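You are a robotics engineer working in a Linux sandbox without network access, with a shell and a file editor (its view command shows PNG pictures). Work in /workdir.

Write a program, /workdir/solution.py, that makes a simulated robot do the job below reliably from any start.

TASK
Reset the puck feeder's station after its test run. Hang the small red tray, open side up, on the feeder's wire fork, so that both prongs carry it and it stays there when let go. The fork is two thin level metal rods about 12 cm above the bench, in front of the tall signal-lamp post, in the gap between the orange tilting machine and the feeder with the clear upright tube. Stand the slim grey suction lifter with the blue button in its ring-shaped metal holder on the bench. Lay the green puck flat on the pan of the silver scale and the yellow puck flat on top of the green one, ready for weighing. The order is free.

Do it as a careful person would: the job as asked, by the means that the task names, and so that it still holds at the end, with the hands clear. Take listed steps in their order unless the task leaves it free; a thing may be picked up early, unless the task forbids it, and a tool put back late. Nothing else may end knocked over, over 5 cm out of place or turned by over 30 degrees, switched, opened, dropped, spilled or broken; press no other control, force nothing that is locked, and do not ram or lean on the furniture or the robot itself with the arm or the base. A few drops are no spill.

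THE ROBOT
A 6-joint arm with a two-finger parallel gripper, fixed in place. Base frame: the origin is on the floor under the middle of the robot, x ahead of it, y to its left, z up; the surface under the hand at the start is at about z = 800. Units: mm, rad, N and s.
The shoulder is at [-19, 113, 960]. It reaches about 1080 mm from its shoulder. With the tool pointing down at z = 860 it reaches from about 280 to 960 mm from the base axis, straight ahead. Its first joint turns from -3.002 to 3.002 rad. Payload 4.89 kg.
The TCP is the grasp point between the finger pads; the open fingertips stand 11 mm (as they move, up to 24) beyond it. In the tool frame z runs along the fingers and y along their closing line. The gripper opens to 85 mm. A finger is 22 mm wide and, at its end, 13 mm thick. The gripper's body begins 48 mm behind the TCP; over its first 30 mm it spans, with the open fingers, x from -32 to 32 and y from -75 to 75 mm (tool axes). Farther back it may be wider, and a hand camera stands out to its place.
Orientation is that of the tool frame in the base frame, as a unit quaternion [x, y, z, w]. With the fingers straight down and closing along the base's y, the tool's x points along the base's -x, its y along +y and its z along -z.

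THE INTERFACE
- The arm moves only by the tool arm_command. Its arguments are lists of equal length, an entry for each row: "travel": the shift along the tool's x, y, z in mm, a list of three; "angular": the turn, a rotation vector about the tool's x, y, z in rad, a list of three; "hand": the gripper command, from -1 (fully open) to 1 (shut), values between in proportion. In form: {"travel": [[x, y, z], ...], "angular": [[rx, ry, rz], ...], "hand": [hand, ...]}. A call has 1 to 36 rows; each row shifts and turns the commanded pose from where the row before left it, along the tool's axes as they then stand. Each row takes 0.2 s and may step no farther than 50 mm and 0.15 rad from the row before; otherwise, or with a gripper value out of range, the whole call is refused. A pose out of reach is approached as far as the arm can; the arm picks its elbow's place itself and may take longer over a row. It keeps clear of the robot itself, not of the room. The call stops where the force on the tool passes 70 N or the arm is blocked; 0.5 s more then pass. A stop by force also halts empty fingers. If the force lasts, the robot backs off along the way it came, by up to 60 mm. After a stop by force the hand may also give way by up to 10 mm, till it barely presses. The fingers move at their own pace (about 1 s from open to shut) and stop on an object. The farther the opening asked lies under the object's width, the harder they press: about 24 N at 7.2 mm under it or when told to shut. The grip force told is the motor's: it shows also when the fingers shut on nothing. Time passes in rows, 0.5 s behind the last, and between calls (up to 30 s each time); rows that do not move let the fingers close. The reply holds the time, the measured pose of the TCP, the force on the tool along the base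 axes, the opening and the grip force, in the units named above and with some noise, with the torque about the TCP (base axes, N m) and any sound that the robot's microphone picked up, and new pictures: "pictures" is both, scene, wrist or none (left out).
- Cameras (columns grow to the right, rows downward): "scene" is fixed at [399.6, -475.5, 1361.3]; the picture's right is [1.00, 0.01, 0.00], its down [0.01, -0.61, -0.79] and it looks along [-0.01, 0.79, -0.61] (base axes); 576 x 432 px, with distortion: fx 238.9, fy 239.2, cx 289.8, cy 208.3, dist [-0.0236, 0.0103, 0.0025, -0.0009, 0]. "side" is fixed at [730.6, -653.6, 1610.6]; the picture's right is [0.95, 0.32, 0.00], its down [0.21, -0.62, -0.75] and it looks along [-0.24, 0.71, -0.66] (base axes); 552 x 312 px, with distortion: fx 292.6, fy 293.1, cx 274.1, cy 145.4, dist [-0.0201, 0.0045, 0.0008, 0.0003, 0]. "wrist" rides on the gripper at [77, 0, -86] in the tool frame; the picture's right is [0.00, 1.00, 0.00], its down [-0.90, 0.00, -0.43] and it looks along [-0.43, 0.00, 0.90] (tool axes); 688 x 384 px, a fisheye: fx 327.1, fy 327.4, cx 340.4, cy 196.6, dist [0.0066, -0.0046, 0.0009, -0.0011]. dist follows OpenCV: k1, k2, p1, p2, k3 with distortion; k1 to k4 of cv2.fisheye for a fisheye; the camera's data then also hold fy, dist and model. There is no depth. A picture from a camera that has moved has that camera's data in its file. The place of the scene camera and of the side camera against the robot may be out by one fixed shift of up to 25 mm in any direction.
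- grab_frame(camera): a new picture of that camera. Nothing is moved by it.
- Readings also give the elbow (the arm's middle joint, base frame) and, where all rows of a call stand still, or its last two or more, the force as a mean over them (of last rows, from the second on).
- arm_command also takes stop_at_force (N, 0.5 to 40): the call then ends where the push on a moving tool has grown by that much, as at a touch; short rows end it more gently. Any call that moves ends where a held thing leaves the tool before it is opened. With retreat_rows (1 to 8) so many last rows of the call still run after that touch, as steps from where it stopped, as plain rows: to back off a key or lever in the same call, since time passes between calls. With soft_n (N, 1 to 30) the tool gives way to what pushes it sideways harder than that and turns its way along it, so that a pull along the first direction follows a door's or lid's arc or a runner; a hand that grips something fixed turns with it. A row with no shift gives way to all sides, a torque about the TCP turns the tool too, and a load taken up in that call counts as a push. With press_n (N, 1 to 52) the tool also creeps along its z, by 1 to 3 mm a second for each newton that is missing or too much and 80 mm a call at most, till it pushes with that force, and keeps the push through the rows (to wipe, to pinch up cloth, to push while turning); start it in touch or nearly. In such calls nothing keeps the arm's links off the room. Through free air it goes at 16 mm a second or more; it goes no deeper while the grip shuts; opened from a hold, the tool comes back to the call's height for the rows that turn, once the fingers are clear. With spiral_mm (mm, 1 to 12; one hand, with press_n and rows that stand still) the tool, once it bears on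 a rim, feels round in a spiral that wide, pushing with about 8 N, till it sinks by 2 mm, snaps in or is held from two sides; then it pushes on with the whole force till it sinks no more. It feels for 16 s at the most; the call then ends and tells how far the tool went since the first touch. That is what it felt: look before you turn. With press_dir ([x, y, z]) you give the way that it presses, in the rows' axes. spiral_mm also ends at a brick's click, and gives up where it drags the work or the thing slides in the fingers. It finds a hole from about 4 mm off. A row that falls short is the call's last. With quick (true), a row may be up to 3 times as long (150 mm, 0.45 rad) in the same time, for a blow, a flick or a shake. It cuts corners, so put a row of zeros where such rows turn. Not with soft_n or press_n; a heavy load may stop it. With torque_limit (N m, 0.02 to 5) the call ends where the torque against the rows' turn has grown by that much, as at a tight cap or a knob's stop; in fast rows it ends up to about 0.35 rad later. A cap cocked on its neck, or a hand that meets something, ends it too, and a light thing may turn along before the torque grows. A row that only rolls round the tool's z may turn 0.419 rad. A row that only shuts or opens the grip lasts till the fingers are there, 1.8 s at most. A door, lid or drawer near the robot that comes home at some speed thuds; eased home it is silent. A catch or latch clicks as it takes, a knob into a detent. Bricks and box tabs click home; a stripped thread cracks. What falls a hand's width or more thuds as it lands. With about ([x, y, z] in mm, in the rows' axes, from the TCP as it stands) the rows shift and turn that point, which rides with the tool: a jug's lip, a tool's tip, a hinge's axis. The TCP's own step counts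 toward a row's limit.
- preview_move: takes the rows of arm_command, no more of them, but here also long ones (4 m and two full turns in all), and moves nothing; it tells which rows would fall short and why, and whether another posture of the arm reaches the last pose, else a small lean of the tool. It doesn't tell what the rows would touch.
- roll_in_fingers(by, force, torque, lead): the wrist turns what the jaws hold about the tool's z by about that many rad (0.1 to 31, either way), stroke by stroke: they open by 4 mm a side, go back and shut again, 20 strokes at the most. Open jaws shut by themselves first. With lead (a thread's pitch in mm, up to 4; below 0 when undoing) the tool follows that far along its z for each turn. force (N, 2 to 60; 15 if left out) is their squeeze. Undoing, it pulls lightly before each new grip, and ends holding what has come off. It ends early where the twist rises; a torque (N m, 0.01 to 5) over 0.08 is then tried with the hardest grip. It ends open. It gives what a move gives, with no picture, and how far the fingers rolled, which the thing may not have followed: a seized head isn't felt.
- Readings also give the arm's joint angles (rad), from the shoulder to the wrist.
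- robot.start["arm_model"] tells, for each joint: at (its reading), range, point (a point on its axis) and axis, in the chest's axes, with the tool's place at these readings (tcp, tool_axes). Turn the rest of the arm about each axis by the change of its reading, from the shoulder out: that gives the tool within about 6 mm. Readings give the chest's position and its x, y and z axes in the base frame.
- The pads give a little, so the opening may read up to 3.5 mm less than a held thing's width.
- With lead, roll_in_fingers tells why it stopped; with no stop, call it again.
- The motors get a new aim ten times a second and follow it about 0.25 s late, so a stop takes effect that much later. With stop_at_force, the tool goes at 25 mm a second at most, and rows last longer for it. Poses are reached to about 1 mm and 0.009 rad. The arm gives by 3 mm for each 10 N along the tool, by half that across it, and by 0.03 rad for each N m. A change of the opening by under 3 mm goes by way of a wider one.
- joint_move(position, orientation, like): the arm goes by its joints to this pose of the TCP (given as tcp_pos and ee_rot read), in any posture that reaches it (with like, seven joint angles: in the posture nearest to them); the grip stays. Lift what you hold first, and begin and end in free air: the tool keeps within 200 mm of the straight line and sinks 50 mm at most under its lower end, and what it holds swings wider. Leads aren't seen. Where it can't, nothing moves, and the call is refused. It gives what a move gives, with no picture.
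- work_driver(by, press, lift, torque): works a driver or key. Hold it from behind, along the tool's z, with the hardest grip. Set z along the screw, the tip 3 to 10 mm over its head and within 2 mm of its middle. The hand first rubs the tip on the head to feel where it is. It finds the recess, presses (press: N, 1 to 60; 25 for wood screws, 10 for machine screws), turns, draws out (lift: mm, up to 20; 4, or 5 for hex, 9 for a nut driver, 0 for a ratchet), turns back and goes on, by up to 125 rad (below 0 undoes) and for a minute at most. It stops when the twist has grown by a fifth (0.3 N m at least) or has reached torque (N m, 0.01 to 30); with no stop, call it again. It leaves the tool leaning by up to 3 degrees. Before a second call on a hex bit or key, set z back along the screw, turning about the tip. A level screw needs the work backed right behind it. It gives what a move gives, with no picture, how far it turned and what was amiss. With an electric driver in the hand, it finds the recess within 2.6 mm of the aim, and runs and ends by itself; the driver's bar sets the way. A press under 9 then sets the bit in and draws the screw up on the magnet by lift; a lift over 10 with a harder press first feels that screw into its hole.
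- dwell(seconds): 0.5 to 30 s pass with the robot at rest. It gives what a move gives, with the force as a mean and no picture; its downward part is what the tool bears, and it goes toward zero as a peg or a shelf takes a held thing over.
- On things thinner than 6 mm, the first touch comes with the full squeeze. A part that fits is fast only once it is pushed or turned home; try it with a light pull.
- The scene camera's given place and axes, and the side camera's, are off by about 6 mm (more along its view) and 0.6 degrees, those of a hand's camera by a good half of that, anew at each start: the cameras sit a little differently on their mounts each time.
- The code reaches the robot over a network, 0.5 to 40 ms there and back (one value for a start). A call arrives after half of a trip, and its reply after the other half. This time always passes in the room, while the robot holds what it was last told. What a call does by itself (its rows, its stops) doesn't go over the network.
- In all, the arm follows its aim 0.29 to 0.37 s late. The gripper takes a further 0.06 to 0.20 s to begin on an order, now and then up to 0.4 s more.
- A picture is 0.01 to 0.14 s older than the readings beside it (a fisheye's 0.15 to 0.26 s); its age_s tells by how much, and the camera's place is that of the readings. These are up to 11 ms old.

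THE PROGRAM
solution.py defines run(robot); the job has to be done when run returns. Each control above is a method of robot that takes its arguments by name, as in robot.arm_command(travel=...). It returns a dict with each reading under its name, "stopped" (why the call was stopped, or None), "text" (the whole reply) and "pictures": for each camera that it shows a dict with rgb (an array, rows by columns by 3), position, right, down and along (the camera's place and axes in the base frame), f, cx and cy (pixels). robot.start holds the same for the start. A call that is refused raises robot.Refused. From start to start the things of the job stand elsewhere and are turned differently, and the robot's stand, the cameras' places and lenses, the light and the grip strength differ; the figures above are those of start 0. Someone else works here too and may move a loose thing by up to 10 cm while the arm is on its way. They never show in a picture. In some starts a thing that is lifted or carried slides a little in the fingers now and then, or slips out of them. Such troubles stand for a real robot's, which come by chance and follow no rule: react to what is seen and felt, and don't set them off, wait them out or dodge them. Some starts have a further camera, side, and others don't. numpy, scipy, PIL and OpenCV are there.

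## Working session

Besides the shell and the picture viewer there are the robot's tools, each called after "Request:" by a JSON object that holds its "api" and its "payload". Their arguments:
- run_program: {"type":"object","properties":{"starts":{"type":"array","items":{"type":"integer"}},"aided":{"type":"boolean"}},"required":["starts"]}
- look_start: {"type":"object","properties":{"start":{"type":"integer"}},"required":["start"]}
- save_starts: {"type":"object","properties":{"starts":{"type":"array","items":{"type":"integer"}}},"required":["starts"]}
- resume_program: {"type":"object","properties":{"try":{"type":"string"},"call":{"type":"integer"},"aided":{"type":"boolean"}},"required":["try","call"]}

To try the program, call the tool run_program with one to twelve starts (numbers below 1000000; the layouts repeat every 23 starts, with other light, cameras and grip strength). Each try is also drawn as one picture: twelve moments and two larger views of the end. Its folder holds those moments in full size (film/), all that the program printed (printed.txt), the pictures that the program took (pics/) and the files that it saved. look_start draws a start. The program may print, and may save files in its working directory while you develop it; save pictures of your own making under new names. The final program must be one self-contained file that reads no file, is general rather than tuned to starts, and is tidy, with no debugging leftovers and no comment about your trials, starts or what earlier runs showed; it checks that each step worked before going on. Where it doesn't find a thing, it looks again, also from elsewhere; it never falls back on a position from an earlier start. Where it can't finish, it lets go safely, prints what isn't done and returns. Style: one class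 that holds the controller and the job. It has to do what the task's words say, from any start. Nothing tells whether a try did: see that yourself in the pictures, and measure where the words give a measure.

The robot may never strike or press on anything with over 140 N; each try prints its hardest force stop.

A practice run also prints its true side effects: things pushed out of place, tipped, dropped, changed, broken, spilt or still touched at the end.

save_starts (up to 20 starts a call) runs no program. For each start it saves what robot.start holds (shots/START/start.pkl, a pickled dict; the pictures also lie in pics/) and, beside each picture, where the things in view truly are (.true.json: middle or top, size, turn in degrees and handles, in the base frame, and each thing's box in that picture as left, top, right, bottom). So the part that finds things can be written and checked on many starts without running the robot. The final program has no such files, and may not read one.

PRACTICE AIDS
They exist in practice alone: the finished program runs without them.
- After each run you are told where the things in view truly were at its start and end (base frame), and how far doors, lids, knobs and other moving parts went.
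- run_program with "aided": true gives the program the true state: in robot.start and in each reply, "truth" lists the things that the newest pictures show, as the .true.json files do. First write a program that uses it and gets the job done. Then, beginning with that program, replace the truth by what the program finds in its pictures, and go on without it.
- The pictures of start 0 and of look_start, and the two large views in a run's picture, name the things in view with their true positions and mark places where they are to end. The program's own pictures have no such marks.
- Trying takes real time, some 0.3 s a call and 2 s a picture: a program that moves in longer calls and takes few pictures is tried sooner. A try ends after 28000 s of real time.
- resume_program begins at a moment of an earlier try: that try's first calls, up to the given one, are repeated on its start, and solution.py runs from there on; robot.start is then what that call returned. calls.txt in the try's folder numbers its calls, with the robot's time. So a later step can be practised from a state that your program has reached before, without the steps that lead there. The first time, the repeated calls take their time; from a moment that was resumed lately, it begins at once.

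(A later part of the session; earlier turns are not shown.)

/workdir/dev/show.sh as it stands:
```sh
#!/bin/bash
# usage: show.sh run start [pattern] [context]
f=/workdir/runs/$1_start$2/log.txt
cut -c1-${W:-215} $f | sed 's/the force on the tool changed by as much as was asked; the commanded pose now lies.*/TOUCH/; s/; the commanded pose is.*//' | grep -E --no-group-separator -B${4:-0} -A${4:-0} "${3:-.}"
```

Request:
{"api": "run_program", "payload": {"starts": [122,123,124,125,126,127,128,129,130,131,132,134]}}

```text
start 122: the program ran to its end; ended at 542 s after 446 calls; force stops 0; side effects: none; picture: runs/025_start122/film.png
truly, at the start (base frame, mm): catch tray middle [364.0, -269.0, 817.0], turned 23.0 degrees; tray fork under the feeder outlet top [860.0, -145.0, 925.0], turned -45.0 degrees; suction lifter middle [643.0, -705.0, 864.0], turned 32.0 degrees; lifter holder top [400.0, -781.0, 842.0], turned -45.0 degrees; puck middle [570.0, -611.0, 810.0], turned 115.0 degrees; bench scale pan top [168.0, -411.0, 818.0], turned -45.0 degrees; puck middle [780.0, -515.0, 810.0], turned -79.0 degrees; orange cradle middle [667.0, -145.0, 1057.0], turned to 41.0 degrees (shut -45.0, open 45.0)
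truly, at the end (base frame, mm): catch tray middle [855.0, -148.0, 942.0], turned -41.0 degrees; tray fork under the feeder outlet top [860.0, -145.0, 925.0], turned -45.0 degrees; suction lifter middle [401.0, -783.0, 872.0], turned 32.0 degrees; lifter holder top [400.0, -781.0, 842.0], turned -45.0 degrees; puck middle [168.0, -410.0, 828.0], turned 114.0 degrees; bench scale pan top [168.0, -411.0, 818.0], turned -45.0 degrees; puck middle [169.0, -409.0, 848.0], turned -83.0 degrees; lifter button middle [401.0, -783.0, 939.0], slid to -0.0 (shut 0.0, open 2.0); square block middle [371.0, -625.0, 814.0], turned -39.0 degrees; square block middle [328.0, -583.0, 814.0], turned -48.0 degrees; square block middle [286.0, -540.0, 814.0], turned -34.0 degrees; orange cradle middle [667.0, -145.0, 1057.0], turned to 41.0 degrees (shut -45.0, open 45.0); block tray middle [307.0, -604.0, 808.0], turned -46.0 degrees; square block middle [327.0, -669.0, 814.0], turned -43.0 degrees; square block middle [285.0, -626.0, 814.0], turned -53.0 degrees; box middle [768.0, -739.0, 996.0], turned -44.0 degrees
truly, parts that move: orange cradle turns from -45 (shut) to 45 (open) degrees: 41 at the start, 41 to 41 on the way, 41 at the end; bench scale tare button slides from 0 (shut) to 2 (open) mm: -0 at the start, -0 to -0 on the way, -0 at the end; lifter button slides from 0 (shut) to 2 (open) mm: -0 at the start, -0 to -0 on the way, -0 at the end; pendant feed key slides from 0 (shut) to 2 (open) mm: -0 at the start, -0 to -0 on the way, -0 at the end; scan key slides from 0 (shut) to 2 (open) mm: -0 at the start, -0 to -0 on the way, -0 at the end; clear key slides from 0 (shut) to 2 (open) mm: -0 at the start, -0 to -0 on the way, -0 at the end; mode switch turns from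 -35 (shut) to 35 (open) degrees: 35 at the start, 35 to 35 on the way, 35 at the end; pusher slides from 0 (shut) to 78 (open) mm: 0 at the start, 0 to 0 on the way, 0 at the end
trouble: the fingers missed the tray
trouble: the tray slipped out of the fingers
trouble: the yellow puck slipped out of the fingers
trouble: the yellow puck slipped out of the fingers
trouble: the yellow puck slipped out of the fingers
trouble: the yellow puck slipped out of the fingers
done

start 123: the program ran to its end; ended at 323 s after 280 calls; force stops 0; side effects: none; picture: runs/025_start123/film.png
truly, at the start (base frame, mm): catch tray middle [577.0, 111.0, 817.0], turned 177.0 degrees; tray fork under the feeder outlet top [661.0, 555.0, 925.0], turned 0.0 degrees; suction lifter middle [775.0, -64.0, 864.0], turned 110.0 degrees; lifter holder top [785.0, -220.0, 842.0], turned 0.0 degrees; puck middle [867.0, -37.0, 810.0], turned -152.0 degrees; bench scale pan top [395.0, -67.0, 818.0], turned 0.0 degrees; puck middle [764.0, 313.0, 810.0], turned -4.0 degrees; orange cradle middle [524.0, 419.0, 1057.0], turned to 41.0 degrees (shut -45.0, open 45.0)
truly, at the end (base frame, mm): catch tray middle [660.0, 552.0, 942.0], turned -177.0 degrees; tray fork under the feeder outlet top [661.0, 555.0, 925.0], turned 0.0 degrees; suction lifter middle [786.0, -221.0, 872.0], turned 110.0 degrees; lifter holder top [785.0, -220.0, 842.0], turned 0.0 degrees; puck middle [393.0, -67.0, 828.0], turned -155.0 degrees; bench scale pan top [395.0, -67.0, 818.0], turned 0.0 degrees; puck middle [394.0, -67.0, 848.0], turned -4.0 degrees; square block middle [630.0, -75.0, 814.0], turned -3.0 degrees; square block middle [570.0, -75.0, 814.0], turned 11.0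 degrees; lifter button middle [786.0, -221.0, 939.0], slid to -0.0 (shut 0.0, open 2.0); square block middle [690.0, -75.0, 814.0], turned 6.0 degrees; block tray middle [630.0, -105.0, 808.0], turned -1.0 degrees; square block middle [630.0, -137.0, 814.0], turned -8.0 degrees; square block middle [570.0, -137.0, 814.0], turned 5.0 degrees; square block middle [690.0, -137.0, 814.0], turned 2.0 degrees; orange cradle middle [524.0, 419.0, 1057.0], turned to 41.0 degrees (shut -45.0, open 45.0)
truly, parts that move: orange cradle turns from -45 (shut) to 45 (open) degrees: 41 at the start, 41 to 41 on the way, 41 at the end; lifter button slides from 0 (shut) to 2 (open) mm: -0 at the start, -0 to -0 on the way, -0 at the end; bench scale tare button slides from 0 (shut) to 2 (open) mm: -0 at the start, -0 to -0 on the way, -0 at the end; pendant feed key slides from 0 (shut) to 2 (open) mm: -0 at the start, -0 to -0 on the way, -0 at the end; scan key slides from 0 (shut) to 2 (open) mm: -0 at the start, -0 to -0 on the way, -0 at the end; mode switch turns from -35 (shut) to 35 (open) degrees: 35 at the start, 35 to 35 on the way, 35 at the end; clear key slides from 0 (shut) to 2 (open) mm: -0 at the start, -0 to -0 on the way, -0 at the end; pusher slides from 0 (shut) to 78 (open) mm: 0 at the start, 0 to 0 on the way, 0 at the end
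trouble: the fingers missed the green puck
done

start 124: the program ran to its end; ended at 332 s after 282 calls; force stops 0; side effects: none; picture: runs/025_start124/film.png
truly, at the start (base frame, mm): catch tray middle [674.0, 164.0, 817.0], turned -30.0 degrees; tray fork under the feeder outlet top [661.0, 555.0, 925.0], turned 0.0 degrees; suction lifter middle [892.0, -69.0, 864.0], turned -136.0 degrees; lifter holder top [785.0, -220.0, 842.0], turned 0.0 degrees; puck middle [792.0, 202.0, 810.0], turned 120.0 degrees; bench scale pan top [395.0, -88.0, 818.0], turned 0.0 degrees; puck middle [788.0, 307.0, 810.0], turned 7.0 degrees; orange cradle middle [524.0, 419.0, 1057.0], turned to 41.0 degrees (shut -45.0, open 45.0)
truly, at the end (base frame, mm): catch tray middle [661.0, 549.0, 942.0], turned 2.0 degrees; tray fork under the feeder outlet top [661.0, 555.0, 925.0], turned 0.0 degrees; suction lifter middle [786.0, -221.0, 872.0], turned -135.0 degrees; lifter holder top [785.0, -220.0, 842.0], turned 0.0 degrees; puck middle [394.0, -87.0, 828.0], turned 120.0 degrees; bench scale pan top [395.0, -88.0, 818.0], turned 0.0 degrees; puck middle [393.0, -87.0, 848.0], turned 7.0 degrees; lifter button middle [786.0, -221.0, 939.0], slid to -0.0 (shut 0.0, open 2.0); square block middle [630.0, -96.0, 814.0], turned -3.0 degrees; square block middle [570.0, -96.0, 814.0], turned 11.0 degrees; square block middle [690.0, -96.0, 814.0], turned 6.0 degrees; block tray middle [630.0, -126.0, 808.0], turned -1.0 degrees; orange cradle middle [524.0, 419.0, 1057.0], turned to 41.0 degrees (shut -45.0, open 45.0); square block middle [630.0, -158.0, 814.0], turned -8.0 degrees; square block middle [570.0, -158.0, 814.0], turned 5.0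 degrees; square block middle [690.0, -158.0, 814.0], turned 2.0 degrees
truly, parts that move: orange cradle turns from -45 (shut) to 45 (open) degrees: 41 at the start, 41 to 41 on the way, 41 at the end; bench scale tare button slides from 0 (shut) to 2 (open) mm: -0 at the start, -0 to -0 on the way, -0 at the end; lifter button slides from 0 (shut) to 2 (open) mm: -0 at the start, -0 to -0 on the way, -0 at the end; pendant feed key slides from 0 (shut) to 2 (open) mm: -0 at the start, -0 to -0 on the way, -0 at the end; scan key slides from 0 (shut) to 2 (open) mm: -0 at the start, -0 to -0 on the way, -0 at the end; mode switch turns from -35 (shut) to 35 (open) degrees: 35 at the start, 35 to 35 on the way, 35 at the end; clear key slides from 0 (shut) to 2 (open) mm: -0 at the start, -0 to -0 on the way, -0 at the end; pusher slides from 0 (shut) to 78 (open) mm: 0 at the start, 0 to 0 on the way, 0 at the end
trouble: the fingers missed the green puck
done

start 125: the program ran to its end; ended at 294 s after 250 calls; force stops 0; side effects: none; picture: runs/025_start125/film.png
truly, at the start (base frame, mm): catch tray middle [481.0, 57.0, 817.0], turned -55.0 degrees; tray fork under the feeder outlet top [611.0, 505.0, 925.0], turned 0.0 degrees; suction lifter middle [859.0, 53.0, 864.0], turned 15.0 degrees; lifter holder top [735.0, -270.0, 842.0], turned 0.0 degrees; puck middle [664.0, 15.0, 810.0], turned -87.0 degrees; bench scale pan top [345.0, -141.0, 818.0], turned 0.0 degrees; puck middle [815.0, 170.0, 810.0], turned 29.0 degrees; orange cradle middle [474.0, 369.0, 1057.0], turned to 41.0 degrees (shut -45.0, open 45.0); lifter button middle [859.0, 53.0, 931.0], slid to -0.0 (shut 0.0, open 2.0); square block middle [520.0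, -149.0, 814.0], turned 11.0 degrees; square block middle [580.0, -149.0, 814.0], turned -3.0 degrees; box middle [930.0, 223.0, 1016.0], turned 1.0 degrees; box middle [932.0, 225.0, 996.0], turned 1.0 degrees
truly, at the end (base frame, mm): catch tray middle [610.0, 501.0, 942.0], turned 2.0 degrees; tray fork under the feeder outlet top [611.0, 505.0, 925.0], turned 0.0 degrees; suction lifter middle [736.0, -269.0, 872.0], turned 15.0 degrees; lifter holder top [735.0, -270.0, 842.0], turned 0.0 degrees; puck middle [343.0, -140.0, 828.0], turned -87.0 degrees; bench scale pan top [345.0, -141.0, 818.0], turned 0.0 degrees; puck middle [343.0, -140.0, 848.0], turned 29.0 degrees; lifter button middle [736.0, -269.0, 939.0], slid to -0.0 (shut 0.0, open 2.0); square block middle [580.0, -149.0, 814.0], turned -3.0 degrees; square block middle [520.0, -149.0, 814.0], turned 11.0 degrees; square block middle [640.0, -149.0, 814.0], turned 6.0 degrees; block tray middle [580.0, -179.0, 808.0], turned -1.0 degrees; orange cradle middle [474.0, 369.0, 1057.0], turned to 41.0 degrees (shut -45.0, open 45.0); square block middle [580.0, -211.0, 814.0], turned -8.0 degrees; square block middle [520.0, -211.0, 814.0], turned 5.0 degrees; square block middle [640.0, -211.0, 814.0], turned 2.0 degrees
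truly, parts that move: orange cradle turns from -45 (shut) to 45 (open) degrees: 41 at the start, 41 to 41 on the way, 41 at the end; lifter button slides from 0 (shut) to 2 (open) mm: -0 at the start, -0 to -0 on the way, -0 at the end; bench scale tare button slides from 0 (shut) to 2 (open) mm: -0 at the start, -0 to -0 on the way, -0 at the end; pendant feed key slides from 0 (shut) to 2 (open) mm: -0 at the start, -0 to -0 on the way, -0 at the end; scan key slides from 0 (shut) to 2 (open) mm: -0 at the start, -0 to -0 on the way, -0 at the end; mode switch turns from -35 (shut) to 35 (open) degrees: 35 at the start, 35 to 35 on the way, 35 at the end; clear key slides from 0 (shut) to 2 (open) mm: -0 at the start, -0 to -0 on the way, -0 at the end; pusher slides from 0 (shut) to 78 (open) mm: 0 at the start, 0 to 0 on the way, 0 at the end
done

start 126: the program ran to its end; ended at 299 s after 256 calls; force stops 0; side effects: none; picture: runs/025_start126/film.png
truly, at the start (base frame, mm): catch tray middle [485.0, -93.0, 817.0], turned 6.0 degrees; tray fork under the feeder outlet top [611.0, 405.0, 925.0], turned 0.0 degrees; suction lifter middle [669.0, -143.0, 864.0], turned -120.0 degrees; lifter holder top [735.0, -370.0, 842.0], turned 0.0 degrees; puck middle [748.0, -125.0, 810.0], turned -41.0 degrees; bench scale pan top [345.0, -377.0, 818.0], turned 0.0 degrees; puck middle [832.0, -22.0, 810.0], turned -156.0 degrees; orange cradle middle [474.0, 269.0, 1057.0], turned to 41.0 degrees (shut -45.0, open 45.0); lifter button middle [669.0, -143.0, 931.0], slid to -0.0 (shut 0.0, open 2.0)
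truly, at the end (base frame, mm): catch tray middle [611.0, 402.0, 942.0], turned 2.0 degrees; tray fork under the feeder outlet top [611.0, 405.0, 925.0], turned 0.0 degrees; suction lifter middle [736.0, -369.0, 872.0], turned -121.0 degrees; lifter holder top [735.0, -370.0, 842.0], turned 0.0 degrees; puck middle [346.0, -378.0, 828.0], turned -40.0 degrees; bench scale pan top [345.0, -377.0, 818.0], turned 0.0 degrees; puck middle [346.0, -377.0, 848.0], turned -156.0 degrees; lifter button middle [736.0, -369.0, 939.0], slid to -0.0 (shut 0.0, open 2.0); orange cradle middle [474.0, 269.0, 1057.0], turned to 41.0 degrees (shut -45.0, open 45.0); box middle [966.0, -80.0, 996.0], turned 1.0 degrees
truly, parts that move: orange cradle turns from -45 (shut) to 45 (open) degrees: 41 at the start, 41 to 41 on the way, 41 at the end; lifter button slides from 0 (shut) to 2 (open) mm: -0 at the start, -0 to -0 on the way, -0 at the end; pusher slides from 0 (shut) to 78 (open) mm: 0 at the start, 0 to 0 on the way, 0 at the end; pendant feed key slides from 0 (shut) to 2 (open) mm: -0 at the start, -0 to -0 on the way, -0 at the end; scan key slides from 0 (shut) to 2 (open) mm: -0 at the start, -0 to -0 on the way, -0 at the end; mode switch turns from -35 (shut) to 35 (open) degrees: 35 at the start, 35 to 35 on the way, 35 at the end; clear key slides from 0 (shut) to 2 (open) mm: -0 at the start, -0 to -0 on the way, -0 at the end; bench scale tare button slides from 0 (shut) to 2 (open) mm: -0 at the start, -0 to -0 on the way, -0 at the end
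done

start 127: the program ran to its end; ended at 349 s after 298 calls; force stops 0; side effects: none; picture: runs/025_start127/film.png
truly, at the start (base frame, mm): catch tray middle [302.0, 585.0, 817.0], turned 95.0 degrees; tray fork under the feeder outlet top [4.0, 860.0, 925.0], turned 45.0 degrees; suction lifter middle [474.0, 478.0, 864.0], turned -63.0 degrees; lifter holder top [640.0, 399.0, 842.0], turned 45.0 degrees; puck middle [432.0, 528.0, 810.0], turned -150.0 degrees; bench scale pan top [359.0, 129.0, 818.0], turned 45.0 degrees; puck middle [598.0, 562.0, 810.0], turned 4.0 degrees; orange cradle middle [4.0, 667.0, 1057.0], turned to 41.0 degrees (shut -45.0, open 45.0); lifter button middle [474.0, 478.0, 931.0], slid to -0.0 (shut 0.0, open 2.0)
truly, at the end (base frame, mm): catch tray middle [5.0, 859.0, 942.0], turned 47.0 degrees; tray fork under the feeder outlet top [4.0, 860.0, 925.0], turned 45.0 degrees; suction lifter middle [640.0, 399.0, 872.0], turned -64.0 degrees; lifter holder top [640.0, 399.0, 842.0], turned 45.0 degrees; puck middle [358.0, 129.0, 828.0], turned -147.0 degrees; bench scale pan top [359.0, 129.0, 818.0], turned 45.0 degrees; puck middle [358.0, 129.0, 848.0], turned 7.0 degrees; lifter button middle [640.0, 399.0, 939.0], slid to -0.0 (shut 0.0, open 2.0); orange cradle middle [4.0, 667.0, 1057.0], turned to 41.0 degrees (shut -45.0, open 45.0); box middle [598.0, 768.0, 996.0], turned 46.0 degrees; square block middle [530.0, 290.0, 814.0], turned 42.0 degrees; square block middle [488.0, 247.0, 814.0], turned 56.0 degrees
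truly, parts that move: orange cradle turns from -45 (shut) to 45 (open) degrees: 41 at the start, 41 to 41 on the way, 41 at the end; lifter button slides from 0 (shut) to 2 (open) mm: -0 at the start, -0 to -0 on the way, -0 at the end; bench scale tare button slides from 0 (shut) to 2 (open) mm: -0 at the start, -0 to -0 on the way, -0 at the end; pendant feed key slides from 0 (shut) to 2 (open) mm: -0 at the start, -0 to -0 on the way, -0 at the end; scan key slides from 0 (shut) to 2 (open) mm: -0 at the start, -0 to -0 on the way, -0 at the end; clear key slides from 0 (shut) to 2 (open) mm: -0 at the start, -0 to -0 on the way, -0 at the end; mode switch turns from -35 (shut) to 35 (open) degrees: 35 at the start, 35 to 35 on the way, 35 at the end; pusher slides from 0 (shut) to 78 (open) mm: 0 at the start, 0 to 0 on the way, 0 at the end
trouble: the yellow puck slipped out of the fingers
done

start 128: the program ran to its end; ended at 410 s after 345 calls; force stops 0; side effects: none; picture: runs/025_start128/film.png
truly, at the start (base frame, mm): catch tray middle [456.0, -193.0, 817.0], turned -121.0 degrees; tray fork under the feeder outlet top [931.0, -145.0, 925.0], turned -45.0 degrees; suction lifter middle [659.0, -673.0, 864.0], turned 159.0 degrees; lifter holder top [471.0, -781.0, 842.0], turned -45.0 degrees; puck middle [784.0, -554.0, 810.0], turned 118.0 degrees; bench scale pan top [330.0, -370.0, 818.0], turned -45.0 degrees; puck middle [691.0, -580.0, 810.0], turned 49.0 degrees; orange cradle middle [738.0, -145.0, 1057.0], turned to 41.0 degrees (shut -45.0, open 45.0)
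truly, at the end (base frame, mm): catch tray middle [926.0, -148.0, 942.0], turned -41.0 degrees; tray fork under the feeder outlet top [931.0, -145.0, 925.0], turned -45.0 degrees; suction lifter middle [470.0, -780.0, 872.0], turned 159.0 degrees; lifter holder top [471.0, -781.0, 842.0], turned -45.0 degrees; puck middle [330.0, -370.0, 828.0], turned 118.0 degrees; bench scale pan top [330.0, -370.0, 818.0], turned -45.0 degrees; puck middle [330.0, -369.0, 848.0], turned 50.0 degrees; square block middle [490.0, -542.0, 814.0], turned -48.0 degrees; square block middle [448.0, -500.0, 814.0], turned -34.0 degrees; square block middle [533.0, -585.0, 814.0], turned -39.0 degrees; lifter button middle [470.0, -780.0, 939.0], slid to -0.0 (shut 0.0, open 2.0); square block middle [446.0, -586.0, 814.0], turned -53.0 degrees; block tray middle [469.0, -563.0, 808.0], turned -46.0 degrees; square block middle [404.0, -544.0, 814.0], turned -40.0 degrees; square block middle [489.0, -628.0, 814.0], turned -43.0 degrees; orange cradle middle [738.0, -145.0, 1057.0], turned to 41.0 degrees (shut -45.0, open 45.0)
truly, parts that move: orange cradle turns from -45 (shut) to 45 (open) degrees: 41 at the start, 41 to 41 on the way, 41 at the end; bench scale tare button slides from 0 (shut) to 2 (open) mm: -0 at the start, -0 to -0 on the way, -0 at the end; lifter button slides from 0 (shut) to 2 (open) mm: -0 at the start, -0 to -0 on the way, -0 at the end; pendant feed key slides from 0 (shut) to 2 (open) mm: -0 at the start, -0 to -0 on the way, -0 at the end; scan key slides from 0 (shut) to 2 (open) mm: -0 at the start, -0 to -0 on the way, -0 at the end; clear key slides from 0 (shut) to 2 (open) mm: -0 at the start, -0 to -0 on the way, -0 at the end; mode switch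 turns from -35 (shut) to 35 (open) degrees: 35 at the start, 35 to 35 on the way, 35 at the end; pusher slides from 0 (shut) to 78 (open) mm: 0 at the start, 0 to 0 on the way, 0 at the end
done

start 129: the program ran to its end; ended at 494 s after 405 calls; force stops 0; side effects: none; picture: runs/025_start129/film.png
truly, at the start (base frame, mm): catch tray middle [566.0, -430.0, 817.0], turned -119.0 degrees; tray fork under the feeder outlet top [860.0, -75.0, 925.0], turned -45.0 degrees; suction lifter middle [543.0, -644.0, 864.0], turned 163.0 degrees; lifter holder top [400.0, -710.0, 842.0], turned -45.0 degrees; puck middle [795.0, -331.0, 810.0], turned -120.0 degrees; bench scale pan top [268.0, -291.0, 818.0], turned -45.0 degrees; puck middle [813.0, -447.0, 810.0], turned 25.0 degrees; square block middle [342.0, -464.0, 814.0], turned -40.0 degrees; bench scale tare button middle [234.0, -403.0, 819.0], slid to -0.0 (shut 0.0, open 2.0); square block middle [386.0, -420.0, 814.0], turned -34.0 degrees; square block middle [385.0, -506.0, 814.0], turned -53.0 degrees; square block middle [429.0, -462.0, 814.0], turned -48.0 degrees; bench scale middle [255.0, -303.0, 809.0], turned -45.0 degrees; block tray middle [407.0, -483.0, 808.0], turned -46.0 degrees; square block middle [427.0, -549.0, 814.0], turned -43.0 degrees; lifter button middle [543.0, -644.0, 931.0], slid to -0.0 (shut 0.0, open 2.0)
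truly, at the end (base frame, mm): catch tray middle [857.0, -75.0, 942.0], turned -43.0 degrees; tray fork under the feeder outlet top [860.0, -75.0, 925.0], turned -45.0 degrees; suction lifter middle [401.0, -711.0, 872.0], turned 163.0 degrees; lifter holder top [400.0, -710.0, 842.0], turned -45.0 degrees; puck middle [267.0, -288.0, 828.0], turned -112.0 degrees; bench scale pan top [268.0, -291.0, 818.0], turned -45.0 degrees; puck middle [269.0, -288.0, 848.0], turned 23.0 degrees; square block middle [429.0, -462.0, 814.0], turned -48.0 degrees; square block middle [386.0, -420.0, 814.0], turned -34.0 degrees; square block middle [471.0, -505.0, 814.0], turned -39.0 degrees; square block middle [385.0, -506.0, 814.0], turned -53.0 degrees; block tray middle [407.0, -483.0, 808.0], turned -46.0 degrees; lifter button middle [401.0, -711.0, 939.0], slid to -0.0 (shut 0.0, open 2.0); square block middle [342.0, -464.0, 814.0], turned -40.0 degrees; square block middle [427.0, -549.0, 814.0], turned -43.0 degrees; orange cradle middle [667.0, -74.0, 1057.0], turned to 41.0 degrees (shut -45.0, open 45.0)
truly, parts that move: bench scale tare button slides from 0 (shut) to 2 (open) mm: -0 at the start, -0 to -0 on the way, -0 at the end; lifter button slides from 0 (shut) to 2 (open) mm: -0 at the start, -0 to -0 on the way, -0 at the end; orange cradle turns from -45 (shut) to 45 (open) degrees: 41 at the start, 41 to 41 on the way, 41 at the end; pendant feed key slides from 0 (shut) to 2 (open) mm: -0 at the start, -0 to -0 on the way, -0 at the end; scan key slides from 0 (shut) to 2 (open) mm: -0 at the start, -0 to -0 on the way, -0 at the end; mode switch turns from -35 (shut) to 35 (open) degrees: 35 at the start, 35 to 35 on the way, 35 at the end; clear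 key slides from 0 (shut) to 2 (open) mm: -0 at the start, -0 to -0 on the way, -0 at the end; stop button cap turns from 0 (shut) to 50 (open) degrees: -0 at the start, -0 to -0 on the way, -0 at the end
trouble: the green puck slipped out of the fingers
trouble: the yellow puck slipped out of the fingers
trouble: the fingers missed the yellow puck
trouble: the yellow puck slipped out of the fingers
done

start 130: the program ran to its end; ended at 350 s after 289 calls; force stops 0; side effects: none; picture: runs/025_start130/film.png
truly, at the start (base frame, mm): catch tray middle [605.0, 155.0, 817.0], turned 88.0 degrees; tray fork under the feeder outlet top [611.0, 655.0, 925.0], turned 0.0 degrees; suction lifter middle [827.0, 24.0, 864.0], turned -114.0 degrees; lifter holder top [735.0, -120.0, 842.0], turned 0.0 degrees; puck middle [848.0, 172.0, 810.0], turned 19.0 degrees; bench scale pan top [345.0, -62.0, 818.0], turned 0.0 degrees; puck middle [779.0, 259.0, 810.0], turned 124.0 degrees; orange cradle middle [474.0, 519.0, 1057.0], turned to 41.0 degrees (shut -45.0, open 45.0)
truly, at the end (base frame, mm): catch tray middle [611.0, 655.0, 942.0], turned -176.0 degrees; tray fork under the feeder outlet top [611.0, 655.0, 925.0], turned 0.0 degrees; suction lifter middle [735.0, -121.0, 872.0], turned -114.0 degrees; lifter holder top [735.0, -120.0, 842.0], turned 0.0 degrees; puck middle [344.0, -62.0, 828.0], turned 79.0 degrees; bench scale pan top [345.0, -62.0, 818.0], turned 0.0 degrees; puck middle [343.0, -62.0, 848.0], turned 96.0 degrees; lifter button middle [735.0, -121.0, 939.0], slid to -0.0 (shut 0.0, open 2.0); orange cradle middle [474.0, 519.0, 1057.0], turned to 41.0 degrees (shut -45.0, open 45.0); square block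 middle [580.0, -70.0, 814.0], turned -3.0 degrees; square block middle [520.0, -70.0, 814.0], turned 11.0 degrees; square block middle [640.0, -70.0, 814.0], turned 6.0 degrees; box middle [966.0, 170.0, 996.0], turned 1.0 degrees; block tray middle [580.0, -100.0, 808.0], turned -1.0 degrees
truly, parts that move: orange cradle turns from -45 (shut) to 45 (open) degrees: 41 at the start, 41 to 41 on the way, 41 at the end; bench scale tare button slides from 0 (shut) to 2 (open) mm: -0 at the start, -0 to -0 on the way, -0 at the end; lifter button slides from 0 (shut) to 2 (open) mm: -0 at the start, -0 to -0 on the way, -0 at the end; mode switch turns from -35 (shut) to 35 (open) degrees: 35 at the start, 35 to 35 on the way, 35 at the end; pendant feed key slides from 0 (shut) to 2 (open) mm: -0 at the start, -0 to -0 on the way, -0 at the end; scan key slides from 0 (shut) to 2 (open) mm: -0 at the start, -0 to -0 on the way, -0 at the end; clear key slides from 0 (shut) to 2 (open) mm: -0 at the start, -0 to -0 on the way, -0 at the end; red stop button slides from 0 (shut) to 6 (open) mm: -0 at the start, -0 to -0 on the way, -0 at the end
trouble: the tray slipped out of the fingers
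trouble: the tray slipped out of the fingers
done

start 131: the program ran to its end; ended at 370 s after 307 calls; force stops 0; side effects: none; picture: runs/025_start131/film.png
truly, at the start (base frame, mm): catch tray middle [628.0, 82.0, 817.0], turned 29.0 degrees; tray fork under the feeder outlet top [661.0, 555.0, 925.0], turned 0.0 degrees; suction lifter middle [777.0, 162.0, 864.0], turned 6.0 degrees; lifter holder top [785.0, -220.0, 842.0], turned 0.0 degrees; puck middle [903.0, 120.0, 810.0], turned -128.0 degrees; bench scale pan top [357.0, -122.0, 818.0], turned 0.0 degrees; puck middle [824.0, -8.0, 810.0], turned -59.0 degrees; orange cradle middle [524.0, 419.0, 1057.0], turned to 41.0 degrees (shut -45.0, open 45.0)
truly, at the end (base frame, mm): catch tray middle [661.0, 553.0, 942.0], turned 2.0 degrees; tray fork under the feeder outlet top [661.0, 555.0, 925.0], turned 0.0 degrees; suction lifter middle [785.0, -219.0, 872.0], turned 3.0 degrees; lifter holder top [785.0, -220.0, 842.0], turned 0.0 degrees; puck middle [356.0, -121.0, 828.0], turned -132.0 degrees; bench scale pan top [357.0, -122.0, 818.0], turned 0.0 degrees; puck middle [356.0, -120.0, 848.0], turned -70.0 degrees; lifter button middle [785.0, -219.0, 939.0], slid to -0.0 (shut 0.0, open 2.0); square block middle [652.0, -130.0, 814.0], turned 6.0 degrees; square block middle [592.0, -130.0, 814.0], turned -3.0 degrees; square block middle [532.0, -130.0, 814.0], turned 11.0 degrees; orange cradle middle [524.0, 419.0, 1057.0], turned to 41.0 degrees (shut -45.0, open 45.0); block tray middle [592.0, -160.0, 808.0], turned -1.0 degrees; square block middle [652.0, -192.0, 814.0], turned 2.0 degrees; square block middle [592.0, -192.0, 814.0], turned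 -8.0 degrees; box middle [1016.0, 70.0, 996.0], turned 1.0 degrees
truly, parts that move: orange cradle turns from -45 (shut) to 45 (open) degrees: 41 at the start, 41 to 41 on the way, 41 at the end; lifter button slides from 0 (shut) to 2 (open) mm: -0 at the start, -0 to -0 on the way, -0 at the end; pendant feed key slides from 0 (shut) to 2 (open) mm: -0 at the start, -0 to -0 on the way, -0 at the end; scan key slides from 0 (shut) to 2 (open) mm: -0 at the start, -0 to -0 on the way, -0 at the end; mode switch turns from -35 (shut) to 35 (open) degrees: 35 at the start, 35 to 35 on the way, 35 at the end; clear key slides from 0 (shut) to 2 (open) mm: -0 at the start, -0 to -0 on the way, -0 at the end; bench scale tare button slides from 0 (shut) to 2 (open) mm: -0 at the start, -0 to -0 on the way, -0 at the end; pusher slides from 0 (shut) to 78 (open) mm: 0 at the start, 0 to 0 on the way, 0 at the end
trouble: the green puck slipped out of the fingers
trouble: the green puck slipped out of the fingers
done

start 132: the program ran to its end; ended at 588 s after 488 calls; force stops 0; side effects: none; picture: runs/025_start132/film.png
truly, at the start (base frame, mm): catch tray middle [236.0, 712.0, 817.0], turned -90.0 degrees; tray fork under the feeder outlet top [4.0, 860.0, 925.0], turned 45.0 degrees; suction lifter middle [390.0, 662.0, 864.0], turned 155.0 degrees; lifter holder top [640.0, 399.0, 842.0], turned 45.0 degrees; puck middle [448.0, 728.0, 810.0], turned 1.0 degrees; bench scale pan top [254.0, 234.0, 818.0], turned 45.0 degrees; puck middle [334.0, 856.0, 810.0], turned -140.0 degrees; orange cradle middle [4.0, 667.0, 1057.0], turned to 41.0 degrees (shut -45.0, open 45.0); lifter button middle [390.0, 662.0, 931.0],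 slid to -0.0 (shut 0.0, open 2.0); bench scale middle [267.0, 221.0, 809.0], turned 45.0 degrees; square block middle [383.0, 352.0, 814.0], turned 56.0 degrees
truly, at the end (base frame, mm): catch tray middle [8.0, 858.0, 942.0], turned -131.0 degrees; tray fork under the feeder outlet top [4.0, 860.0, 925.0], turned 45.0 degrees; suction lifter middle [641.0, 399.0, 872.0], turned 161.0 degrees; lifter holder top [640.0, 399.0, 842.0], turned 45.0 degrees; puck middle [251.0, 234.0, 828.0], turned -41.0 degrees; bench scale pan top [254.0, 234.0, 818.0], turned 45.0 degrees; puck middle [251.0, 235.0, 848.0], turned -158.0 degrees; square block middle [426.0, 394.0, 814.0], turned 42.0 degrees; square block middle [383.0, 352.0, 814.0], turned 56.0 degrees; lifter button middle [641.0, 399.0, 939.0], slid to -0.0 (shut 0.0, open 2.0); square block middle [468.0, 437.0, 814.0], turned 51.0 degrees; block tray middle [447.0, 373.0, 808.0], turned 44.0 degrees; square block middle [470.0, 351.0, 814.0], turned 37.0 degrees; square block middle [427.0, 308.0, 814.0], turned 50.0 degrees; square block middle [512.0, 393.0, 814.0], turned 47.0 degrees; orange cradle middle [4.0, 667.0, 1057.0], turned to 41.0 degrees (shut -45.0, open 45.0)
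truly, parts that move: orange cradle turns from -45 (shut) to 45 (open) degrees: 41 at the start, 41 to 41 on the way, 41 at the end; lifter button slides from 0 (shut) to 2 (open) mm: -0 at the start, -0 to -0 on the way, -0 at the end; bench scale tare button slides from 0 (shut) to 2 (open) mm: -0 at the start, -0 to -0 on the way, -0 at the end; pendant feed key slides from 0 (shut) to 2 (open) mm: -0 at the start, -0 to -0 on the way, -0 at the end; scan key slides from 0 (shut) to 2 (open) mm: -0 at the start, -0 to -0 on the way, -0 at the end; mode switch turns from -35 (shut) to 35 (open) degrees: 35 at the start, 35 to 35 on the way, 35 at the end; clear key slides from 0 (shut) to 2 (open) mm: -0 at the start, -0 to -0 on the way, -0 at the end; pusher slides from 0 (shut) to 78 (open) mm: 0 at the start, 0 to 0 on the way, 0 at the end
trouble: the tray slipped out of the fingers
trouble: the yellow puck slipped out of the fingers
trouble: the yellow puck slipped out of the fingers
trouble: the yellow puck slipped out of the fingers
trouble: the yellow puck slipped out of the fingers
done

start 134: the program ran to its end; ended at 337 s after 279 calls; force stops 0; side effects: none; picture: runs/025_start134/film.png
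truly, at the start (base frame, mm): catch tray middle [413.0, 472.0, 817.0], turned -23.0 degrees; tray fork under the feeder outlet top [75.0, 789.0, 925.0], turned 45.0 degrees; suction lifter middle [564.0, 643.0, 864.0], turned -70.0 degrees; lifter holder top [711.0, 329.0, 842.0], turned 45.0 degrees; puck middle [621.0, 580.0, 810.0], turned 154.0 degrees; bench scale pan top [320.0, 168.0, 818.0], turned 45.0 degrees; puck middle [344.0, 664.0, 810.0], turned 110.0 degrees; orange cradle middle [74.0, 596.0, 1057.0], turned to 41.0 degrees (shut -45.0, open 45.0)
truly, at the end (base frame, mm): catch tray middle [78.0, 785.0, 942.0], turned 47.0 degrees; tray fork under the feeder outlet top [75.0, 789.0, 925.0], turned 45.0 degrees; suction lifter middle [713.0, 330.0, 872.0], turned -70.0 degrees; lifter holder top [711.0, 329.0, 842.0], turned 45.0 degrees; puck middle [319.0, 168.0, 828.0], turned 170.0 degrees; bench scale pan top [320.0, 168.0, 818.0], turned 45.0 degrees; puck middle [318.0, 167.0, 848.0], turned 111.0 degrees; square block middle [491.0, 329.0, 814.0], turned 42.0 degrees; square block middle [449.0, 286.0, 814.0], turned 56.0 degrees; square block middle [534.0, 371.0, 814.0], turned 51.0 degrees; lifter button middle [713.0, 330.0, 939.0], slid to -0.0 (shut 0.0, open 2.0); block tray middle [513.0, 308.0, 808.0], turned 44.0 degrees; square block middle [535.0, 285.0, 814.0], turned 37.0 degrees; square block middle [493.0, 243.0, 814.0], turned 50.0 degrees; square block middle [578.0, 327.0, 814.0], turned 47.0 degrees; orange cradle middle [74.0, 596.0, 1057.0], turned to 41.0 degrees (shut -45.0, open 45.0)
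truly, parts that move: orange cradle turns from -45 (shut) to 45 (open) degrees: 41 at the start, 41 to 41 on the way, 41 at the end; bench scale tare button slides from 0 (shut) to 2 (open) mm: -0 at the start, -0 to -0 on the way, -0 at the end; lifter button slides from 0 (shut) to 2 (open) mm: -0 at the start, -0 to -0 on the way, -0 at the end; pendant feed key slides from 0 (shut) to 2 (open) mm: -0 at the start, -0 to -0 on the way, -0 at the end; scan key slides from 0 (shut) to 2 (open) mm: -0 at the start, -0 to -0 on the way, -0 at the end; mode switch turns from -35 (shut) to 35 (open) degrees: 35 at the start, 35 to 35 on the way, 35 at the end; clear key slides from 0 (shut) to 2 (open) mm: -0 at the start, -0 to -0 on the way, -0 at the end; pusher slides from 0 (shut) to 78 (open) mm: 0 at the start, 0 to 0 on the way, 0 at the end
trouble: the fingers missed the yellow puck
done
```

```bash
cd /workdir; rm -rf src_bak_1810; cp -r src src_bak_1810; for n in 122 132; do echo == $n; W=200 dev/show.sh 025 $n 'PICK|TROUBLE|picked|lower|no room|BAD|NOT|moved|END|note yellow|   !'| sed 's/bias.*share/share/' ; done
```

```text
== 122
  44   42.5 note yellow puck pics 0 - 10 shares [0.99] at [ 780.9 -514.5  810. ] slant 0.0
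  44   42.5 PICK lifter True
  57   63.2 picked [ 225.7 -551.9  936.7   15.    24.9] w 30.6 F [0.4, -0.4, -0.9] 26.8 share 0.70
  62   68.3      moved [ 0.6  0.  -0.4] [ 0.1 -0.3 -0. ] at [ 427.6 -733.9  942.6] slant 0.4 | before: at [ 428.  -734.1  942.4] slant 0.1
  67   81.2 lower True dz 0.2 [ 125.3 -775.6  911.3   14.9   24.9] F [0.5, 0.1, 0.6]
  86  103.2 PICK tray True
  86  103.2 no room
  86  103.2 PICK tray False
  97  119.4 BAD GRIP w 0.0 0.75 [0. 0. 0.]
  99  122.2 TROUBLE the fingers missed the tray [-324.6 -430.4  912.8   67.7    9.7] ['bring', 'pick', 'pick']
 109  133.1 PICK tray True
 109  133.1 no room
 109  133.1 PICK tray False
 122  150.1 picked [-314.4 -501.6  877.2   66.9   10.1] w 3.1 F [0.2, 0.6, -0.2] 22.3 share 1.00
 126  155.6      moved [1.  1.  0.6] [-0.2 -0.4 -0.5] at [ 479.2 -555.2  856.2] slant 0.6 | before: at [ 478.4 -556.   857.1] slant 0.4
 129  161.0 lower True dz -0.6 [  29.7 -502.5  839.5  -13.1   10.1] F [-0.2, -0.7, 0.3]
 131  165.4 PICK tray True
 143  182.0 picked [  46.5 -630.2  870.1   76.5   37.9] w 2.8 F [-1.1, -0.6, -1.5] 22.6 share 0.93
 145  186.9    ! arm_command [764.7, -356.9, 952.2] F [0.6, -0.3, 0.9] w 0.0 stopped in row 21: the held thing left the tool
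 145  186.9 TROUBLE the tray slipped out of the fingers [  81.5 -217.2  952.2   89.7   38.5] ['bring', 'deliver', 'travel', 'follow', 'send', 'read']
 155  198.4 PICK tray True
 170  217.0 picked [ 126.6 -306.1  870.7   84.9   38. ] w 2.8 F [-0.4, 0.4, -1.0] 21.8 share 0.91
 174  220.3      moved [-0.4  0.5  0.5] [ 0.3  0.1 -0.4] at [ 766.1 -253.8  960.1] slant 0.6 | before: at [ 766.2 -254.4  960.7] slant 0.2
 182  234.1 lower True dz -0.2 [ 43.7 -42.6 965.5  93.6  38.4] F [-0.4, 0.0, 0.1]
 202  256.4 PICK green puck True
 215  275.7 picked [ 123.4 -532.7  861.    29.9    0.1] w 53.5 F [-0.5, -0.5, 0.4] 26.5 share 1.00
 219  281.2      moved [ 0.4  0.3 -0.2] [-0.1  0.7  0. ] at [ 168.6 -409.4  855.8] slant 0.6 | before: at [ 169.1 -409.8  855.6] slant 0.2
 226  288.6 lower True dz 0.4 [-302.4 -676.3  841.6   29.9    0.4] F [-0.5, 0.0, 0.2]
 238  301.6 PICK yellow puck True
 243  308.7 note yellow puck pics 40 - 40 shares [1.0] at [ 781.3 -514.6  810. ] slant 0.0
 251  320.6 picked [ 188.5 -333.3  858.2   45.    30. ] w 53.5 F [-0.3, 0.6, -1.6] 26.3 share 1.00
 253  322.5    ! arm_command [634.1, -502.2, 858.4] F [0.8, -0.2, -0.6] w 0.2 stopped in row 7: the held thing left the tool
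 253  322.5 TROUBLE the yellow puck slipped out of the fingers [  91.8 -412.3  858.4   55.3   29.9] ['bring', 'deliver', 'travel', 'follow', 'send', 'read']
 263  333.8 note yellow puck pics 42 - 43 shares [0.98] at [ 725.1 -510.7  810. ] slant 0.0
 272  342.9 PICK yellow puck True
 277  350.4 note yellow puck pics 46 - 46 shares [1.0] at [ 725.5 -511.6  810. ] slant 0.0
 284  362.3 picked [ 162.7 -353.9  860.2  -29.9   -0.2] w 53.7 F [0.1, 0.0, 0.2] 26.5 share 1.00
 286  364.4    ! arm_command [597.6, -498.6, 867.2] F [0.0, 0.6, 1.0] w 0.1 stopped in row 7: the held thing left the tool
 286  364.4 TROUBLE the yellow puck slipped out of the fingers [  63.4 -435.6  867.2  -30.1    0.3] ['bring', 'deliver', 'travel', 'follow', 'send', 'read']
 296  375.9 note yellow puck pics 48 - 49 shares [0.98] at [ 707.3 -509.5  810. ] slant 0.0
 305  384.9 PICK yellow puck True
 310  391.8 note yellow puck pics 52 - 52 shares [1.0] at [ 707.2 -510.3  810. ] slant 0.0
 318  403.6 picked [ 149.  -365.9  860.8  -45.     0.3] w 53.6 F [-0.1, 0.2, -1.2] 26.4 share 1.00
 320  407.6    ! arm_command [361.6, -477.2, 885.5] F [0.0, 0.2, 0.2] w 0.0 stopped in row 17: the held thing left the tool
 320  407.6 TROUBLE the yellow puck slipped out of the fingers [-118.6 -587.3  885.5  -45.     0.1] ['bring', 'deliver', 'travel', 'follow', 'send', 'read']
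 330  418.9 note yellow puck pics 54 - 55 shares [0.99] at [ 466.6 -485.9  810. ] slant 0.0
 339  426.8 PICK yellow puck True
 344  431.8 note yellow puck pics 58 - 58 shares [0.99] at [ 466.6 -486.6  810. ] slant 0.0
 351  442.6 picked [ -38.4 -520.   860.7  -45.1    0.1] w 53.6 F [-0.4, 0.0, -0.1] 26.6 share 1.00
 353  444.9    ! arm_command [323.4, -393.7, 882.8] F [0.5, 0.2, -0.2] w 0.3 stopped in row 9: the held thing left the tool
 353  444.9 TROUBLE the yellow puck slipped out of the fingers [-204.7 -555.2  882.8  -45.    -0. ] ['bring', 'deliver', 'travel', 'follow', 'send', 'read']
 363  456.4 note yellow puck pics 60 - 61 shares [0.99] at [ 400.6 -439.9  810. ] slant 0.0
 372  463.8 PICK yellow puck True
 377  468.6 note yellow puck pics 64 - 64 shares [0.96] at [ 400.4 -440.4  810. ] slant 0.0
 386  481.4 picked [-117.6 -534.1  860.4  -45.2   -0.1] w 53.7 F [0.8, -0.7, -1.1] 26.3 share 1.00
 390  485.1      moved [-0.5  0.   7.6] [ 0.2 -1.3 -0. ] at [ 170.1 -455.8  867.5] slant 1.4 | before: at [ 170.1 -455.   875.1] slant 0.6
 394  491.4 lower True dz -1.1 [-301.7 -675.9  867.8  -45.2   -1.5] F [0.7, 0.1, 0.4]
 405  503.6 note yellow puck pics 67 - 68 shares [0.99] at [ 170.3 -408.7  848. ] slant 0.0
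 414  510.7 note yellow puck pics 69 - 70 shares [0.99] at [ 170.1 -408.7  848. ] slant 0.0
 446  541.9 END cpu 13 pics 78
== 132
  44   42.5 note yellow puck pics 0 - 10 shares [0.86] at [335.2 856.6 810. ] slant 0.0
  44   42.5 PICK lifter True
  60   65.7 picked [ 117.8 -416.3  938.6   15.1   24.7] w 30.4 F [-0.2, -0.2, -1.1] 36.9 share 0.72
  65   71.5      moved [ 6.9  0.4 27.4] [ 0.3  0.5 -0.2] at [597.1 430.8 915.1] slant 0.4 | before: at [594.8 426.3 942.8] slant 0.6
  75   88.7 lower True dz -0.3 [ 119.7 -776.1  938.7   15.1   25.5] F [0.8, -0.1, -0.5]
  94  110.7 PICK tray True
  94  110.7 no room
  94  110.7 PICK tray False
 109  128.5 picked [  94.9 -243.8  876.5  134.8   10. ] w 2.6 F [-0.3, -0.4, -0.5] 31.5 share 0.92
 113  132.7      moved [-0.5  2.1  2.1] [0.4 0.2 0.4] at [329.8 563.4 853.8] slant 0.6 | before: at [331.9 564.1 856.1] slant 0.2
 118  139.8 lower True dz -2.1 [  65.4 -442.7  839.7   95.    10.3] F [0.2, -0.2, -0.1]
 120  144.1 PICK tray True
 135  161.0 picked [  71.6 -498.8  868.2   95.1   38.1] w 2.9 F [0.8, -0.5, -0.6] 32.0 share 0.98
 137  164.1    ! arm_command [277.3, 719.2, 932.6] F [-0.2, 0.3, 0.6] w 0.0 stopped in row 13: the held thing left the tool
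 137  164.1 TROUBLE the tray slipped out of the fingers [  91.7 -292.1  932.6   95.    37.8] ['bring', 'deliver', 'travel', 'follow', 'send', 'read']
 147  175.6 PICK tray True
 160  192.0 picked [ 122.9 -413.2  870.7   93.3   38.1] w 2.8 F [0.2, -0.4, -1.4] 31.7 share 0.95
 164  196.0      moved [-0.9  0.4  0.1] [ 0.3  0.  -0.5] at [114.3 766.4 961.9] slant 0.6 | before: at [115.  766.1 961.9] slant 0.2
 174  210.8 lower True dz 2.9 [ 46.  -39.6 968.6  94.3  38.4] F [0.7, -0.1, 0.0]
 194  231.9 PICK green puck True
 209  251.6 picked [ 210.  -404.9  861.1   -0.     9.7] w 54.2 F [0.4, 0.5, -1.5] 36.7 share 1.00
 213  257.7      moved [0.5 1.  1.3] [-0.3 -2.7  0. ] at [255.5 238.  853.5] slant 3.0 | before: at [255.  236.9 854.7] slant 0.6
 220  265.1 lower True dz -0.1 [-268.8 -617.5  844.3  -44.9    7.3] F [-0.7, -0.5, 0.6]
 231  280.6 PICK yellow puck True
 231  280.6 no room
 231  280.6 PICK yellow puck False
 236  289.6 note yellow puck pics 37 - 37 shares [0.89] at [335.1 856.9 810. ] slant 0.0
 246  303.0 picked [ 218.  -222.7  860.6  -45.    19.9] w 53.7 F [0.1, 0.4, -0.7] 36.3 share 0.93
 253  311.5      moved [0.  0.5 0.2] [ 0.2 -1.4 -0.1] at [417.8 706.8 849.9] slant 1.5 | before: at [417.4 706.4 850. ] slant 0.0
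 259  319.4 lower True dz 0.3 [ 178.5 -398.1  826.8  -45.    18.5] F [-0.5, 0.0, -0.2]
 261  323.7 PICK yellow puck True
 266  327.9 note yellow puck pics 40 - 40 shares [0.98] at [416.6 706.8 810.3] slant 0.0
 279  343.8 picked [ 181.8 -399.5  861.5  -44.8   -0. ] w 53.9 F [-0.3, 0.5, -0.5] 36.1 share 1.00
 281  346.0    ! arm_command [356.7, 572.0, 869.6] F [-0.4, -0.6, 0.8] w 0.0 stopped in row 8: the held thing left the tool
 281  346.0 TROUBLE the yellow puck slipped out of the fingers [  43.9 -452.3  869.6  -44.8    0.3] ['bring', 'deliver', 'travel', 'follow', 'send', 'read']
 291  357.3 note yellow puck pics 42 - 43 shares [0.99] at [394.7 678.3 810. ] slant 0.0
 300  367.7 PICK yellow puck True
 305  373.6 note yellow puck pics 46 - 46 shares [1.0] at [394.9 678.7 810. ] slant 0.0
 316  388.7    ! arm_command [394.3, 678.3, 861.1] F [0.0, -1.1, 0.6] w 0.1 stopped in row 6: the held thing left the tool
 316  388.7 TROUBLE the yellow puck slipped out of the fingers [ 145.6 -403.7  861.1  -29.7   -0.1] ['bring', 'pick', 'pick', 'send', 'read']
 326  400.2 note yellow puck pics 48 - 49 shares [0.98] at [393.7 679.5 810. ] slant 0.0
 335  411.5 PICK yellow puck True
 340  417.2 note yellow puck pics 52 - 52 shares [0.98] at [394.2 679.8 810. ] slant 0.0
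 348  429.4    ! arm_command [394.3, 680.1, 860.4] F [0.2, 0.4, -0.2] w 0.0 stopped in row 6: the held thing left the tool
 348  429.4 TROUBLE the yellow puck slipped out of the fingers [ 146.9 -402.4  860.4  -30.1   -0.1] ['bring', 'pick', 'pick', 'send', 'read']
 358  440.9 note yellow puck pics 54 - 55 shares [0.99] at [393.8 682.7 810. ] slant 0.0
 367  452.5 PICK yellow puck True
 372  458.5 note yellow puck pics 58 - 58 shares [0.97] at [394.4 682.7 810. ] slant 0.0
 383  472.8 picked [ 148.7 -401.6  859.9  -30.    -0.1] w 53.3 F [0.3, -0.2, -0.8] 36.0 share 1.00
 385  476.5    ! arm_command [268.3, 373.4, 877.5] F [-1.0, -0.4, 1.2] w 0.1 stopped in row 16: the held thing left the tool
 385  476.5 TROUBLE the yellow puck slipped out of the fingers [-159.  -530.4  877.5  -30.     0.4] ['bring', 'deliver', 'travel', 'follow', 'send', 'read']
 395  488.5 note yellow puck pics 60 - 61 shares [0.99] at [307.3 474.  810. ] slant 0.0
 404  496.1 PICK yellow puck True
 409  500.5 note yellow puck pics 64 - 64 shares [0.98] at [307.3 474.  810. ] slant 0.0
 421  515.7 picked [ -60.2 -487.6  862.   -14.9   -0.1] w 53.7 F [0.6, 0.0, 0.4] 36.8 share 1.00
 425  519.9      moved [-0.1  0.3  5.1] [ 0.2 -1.   0. ] at [294.1 248.9 869. ] slant 1.2 | before: at [293.8 248.5 874.1] slant 0.2
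 436  532.0 lower True dz -0.8 [-267.6 -616.6  864.8  -30.    -0.7] F [-0.2, 0.7, 0.8]
 447  545.6 note yellow puck pics 67 - 68 shares [0.99] at [252.1 236.9 848. ] slant 0.0
 456  554.8 note yellow puck pics 69 - 70 shares [0.99] at [252.1 236.9 848. ] slant 0.0
 488  588.0 END cpu 15 pics 78
```

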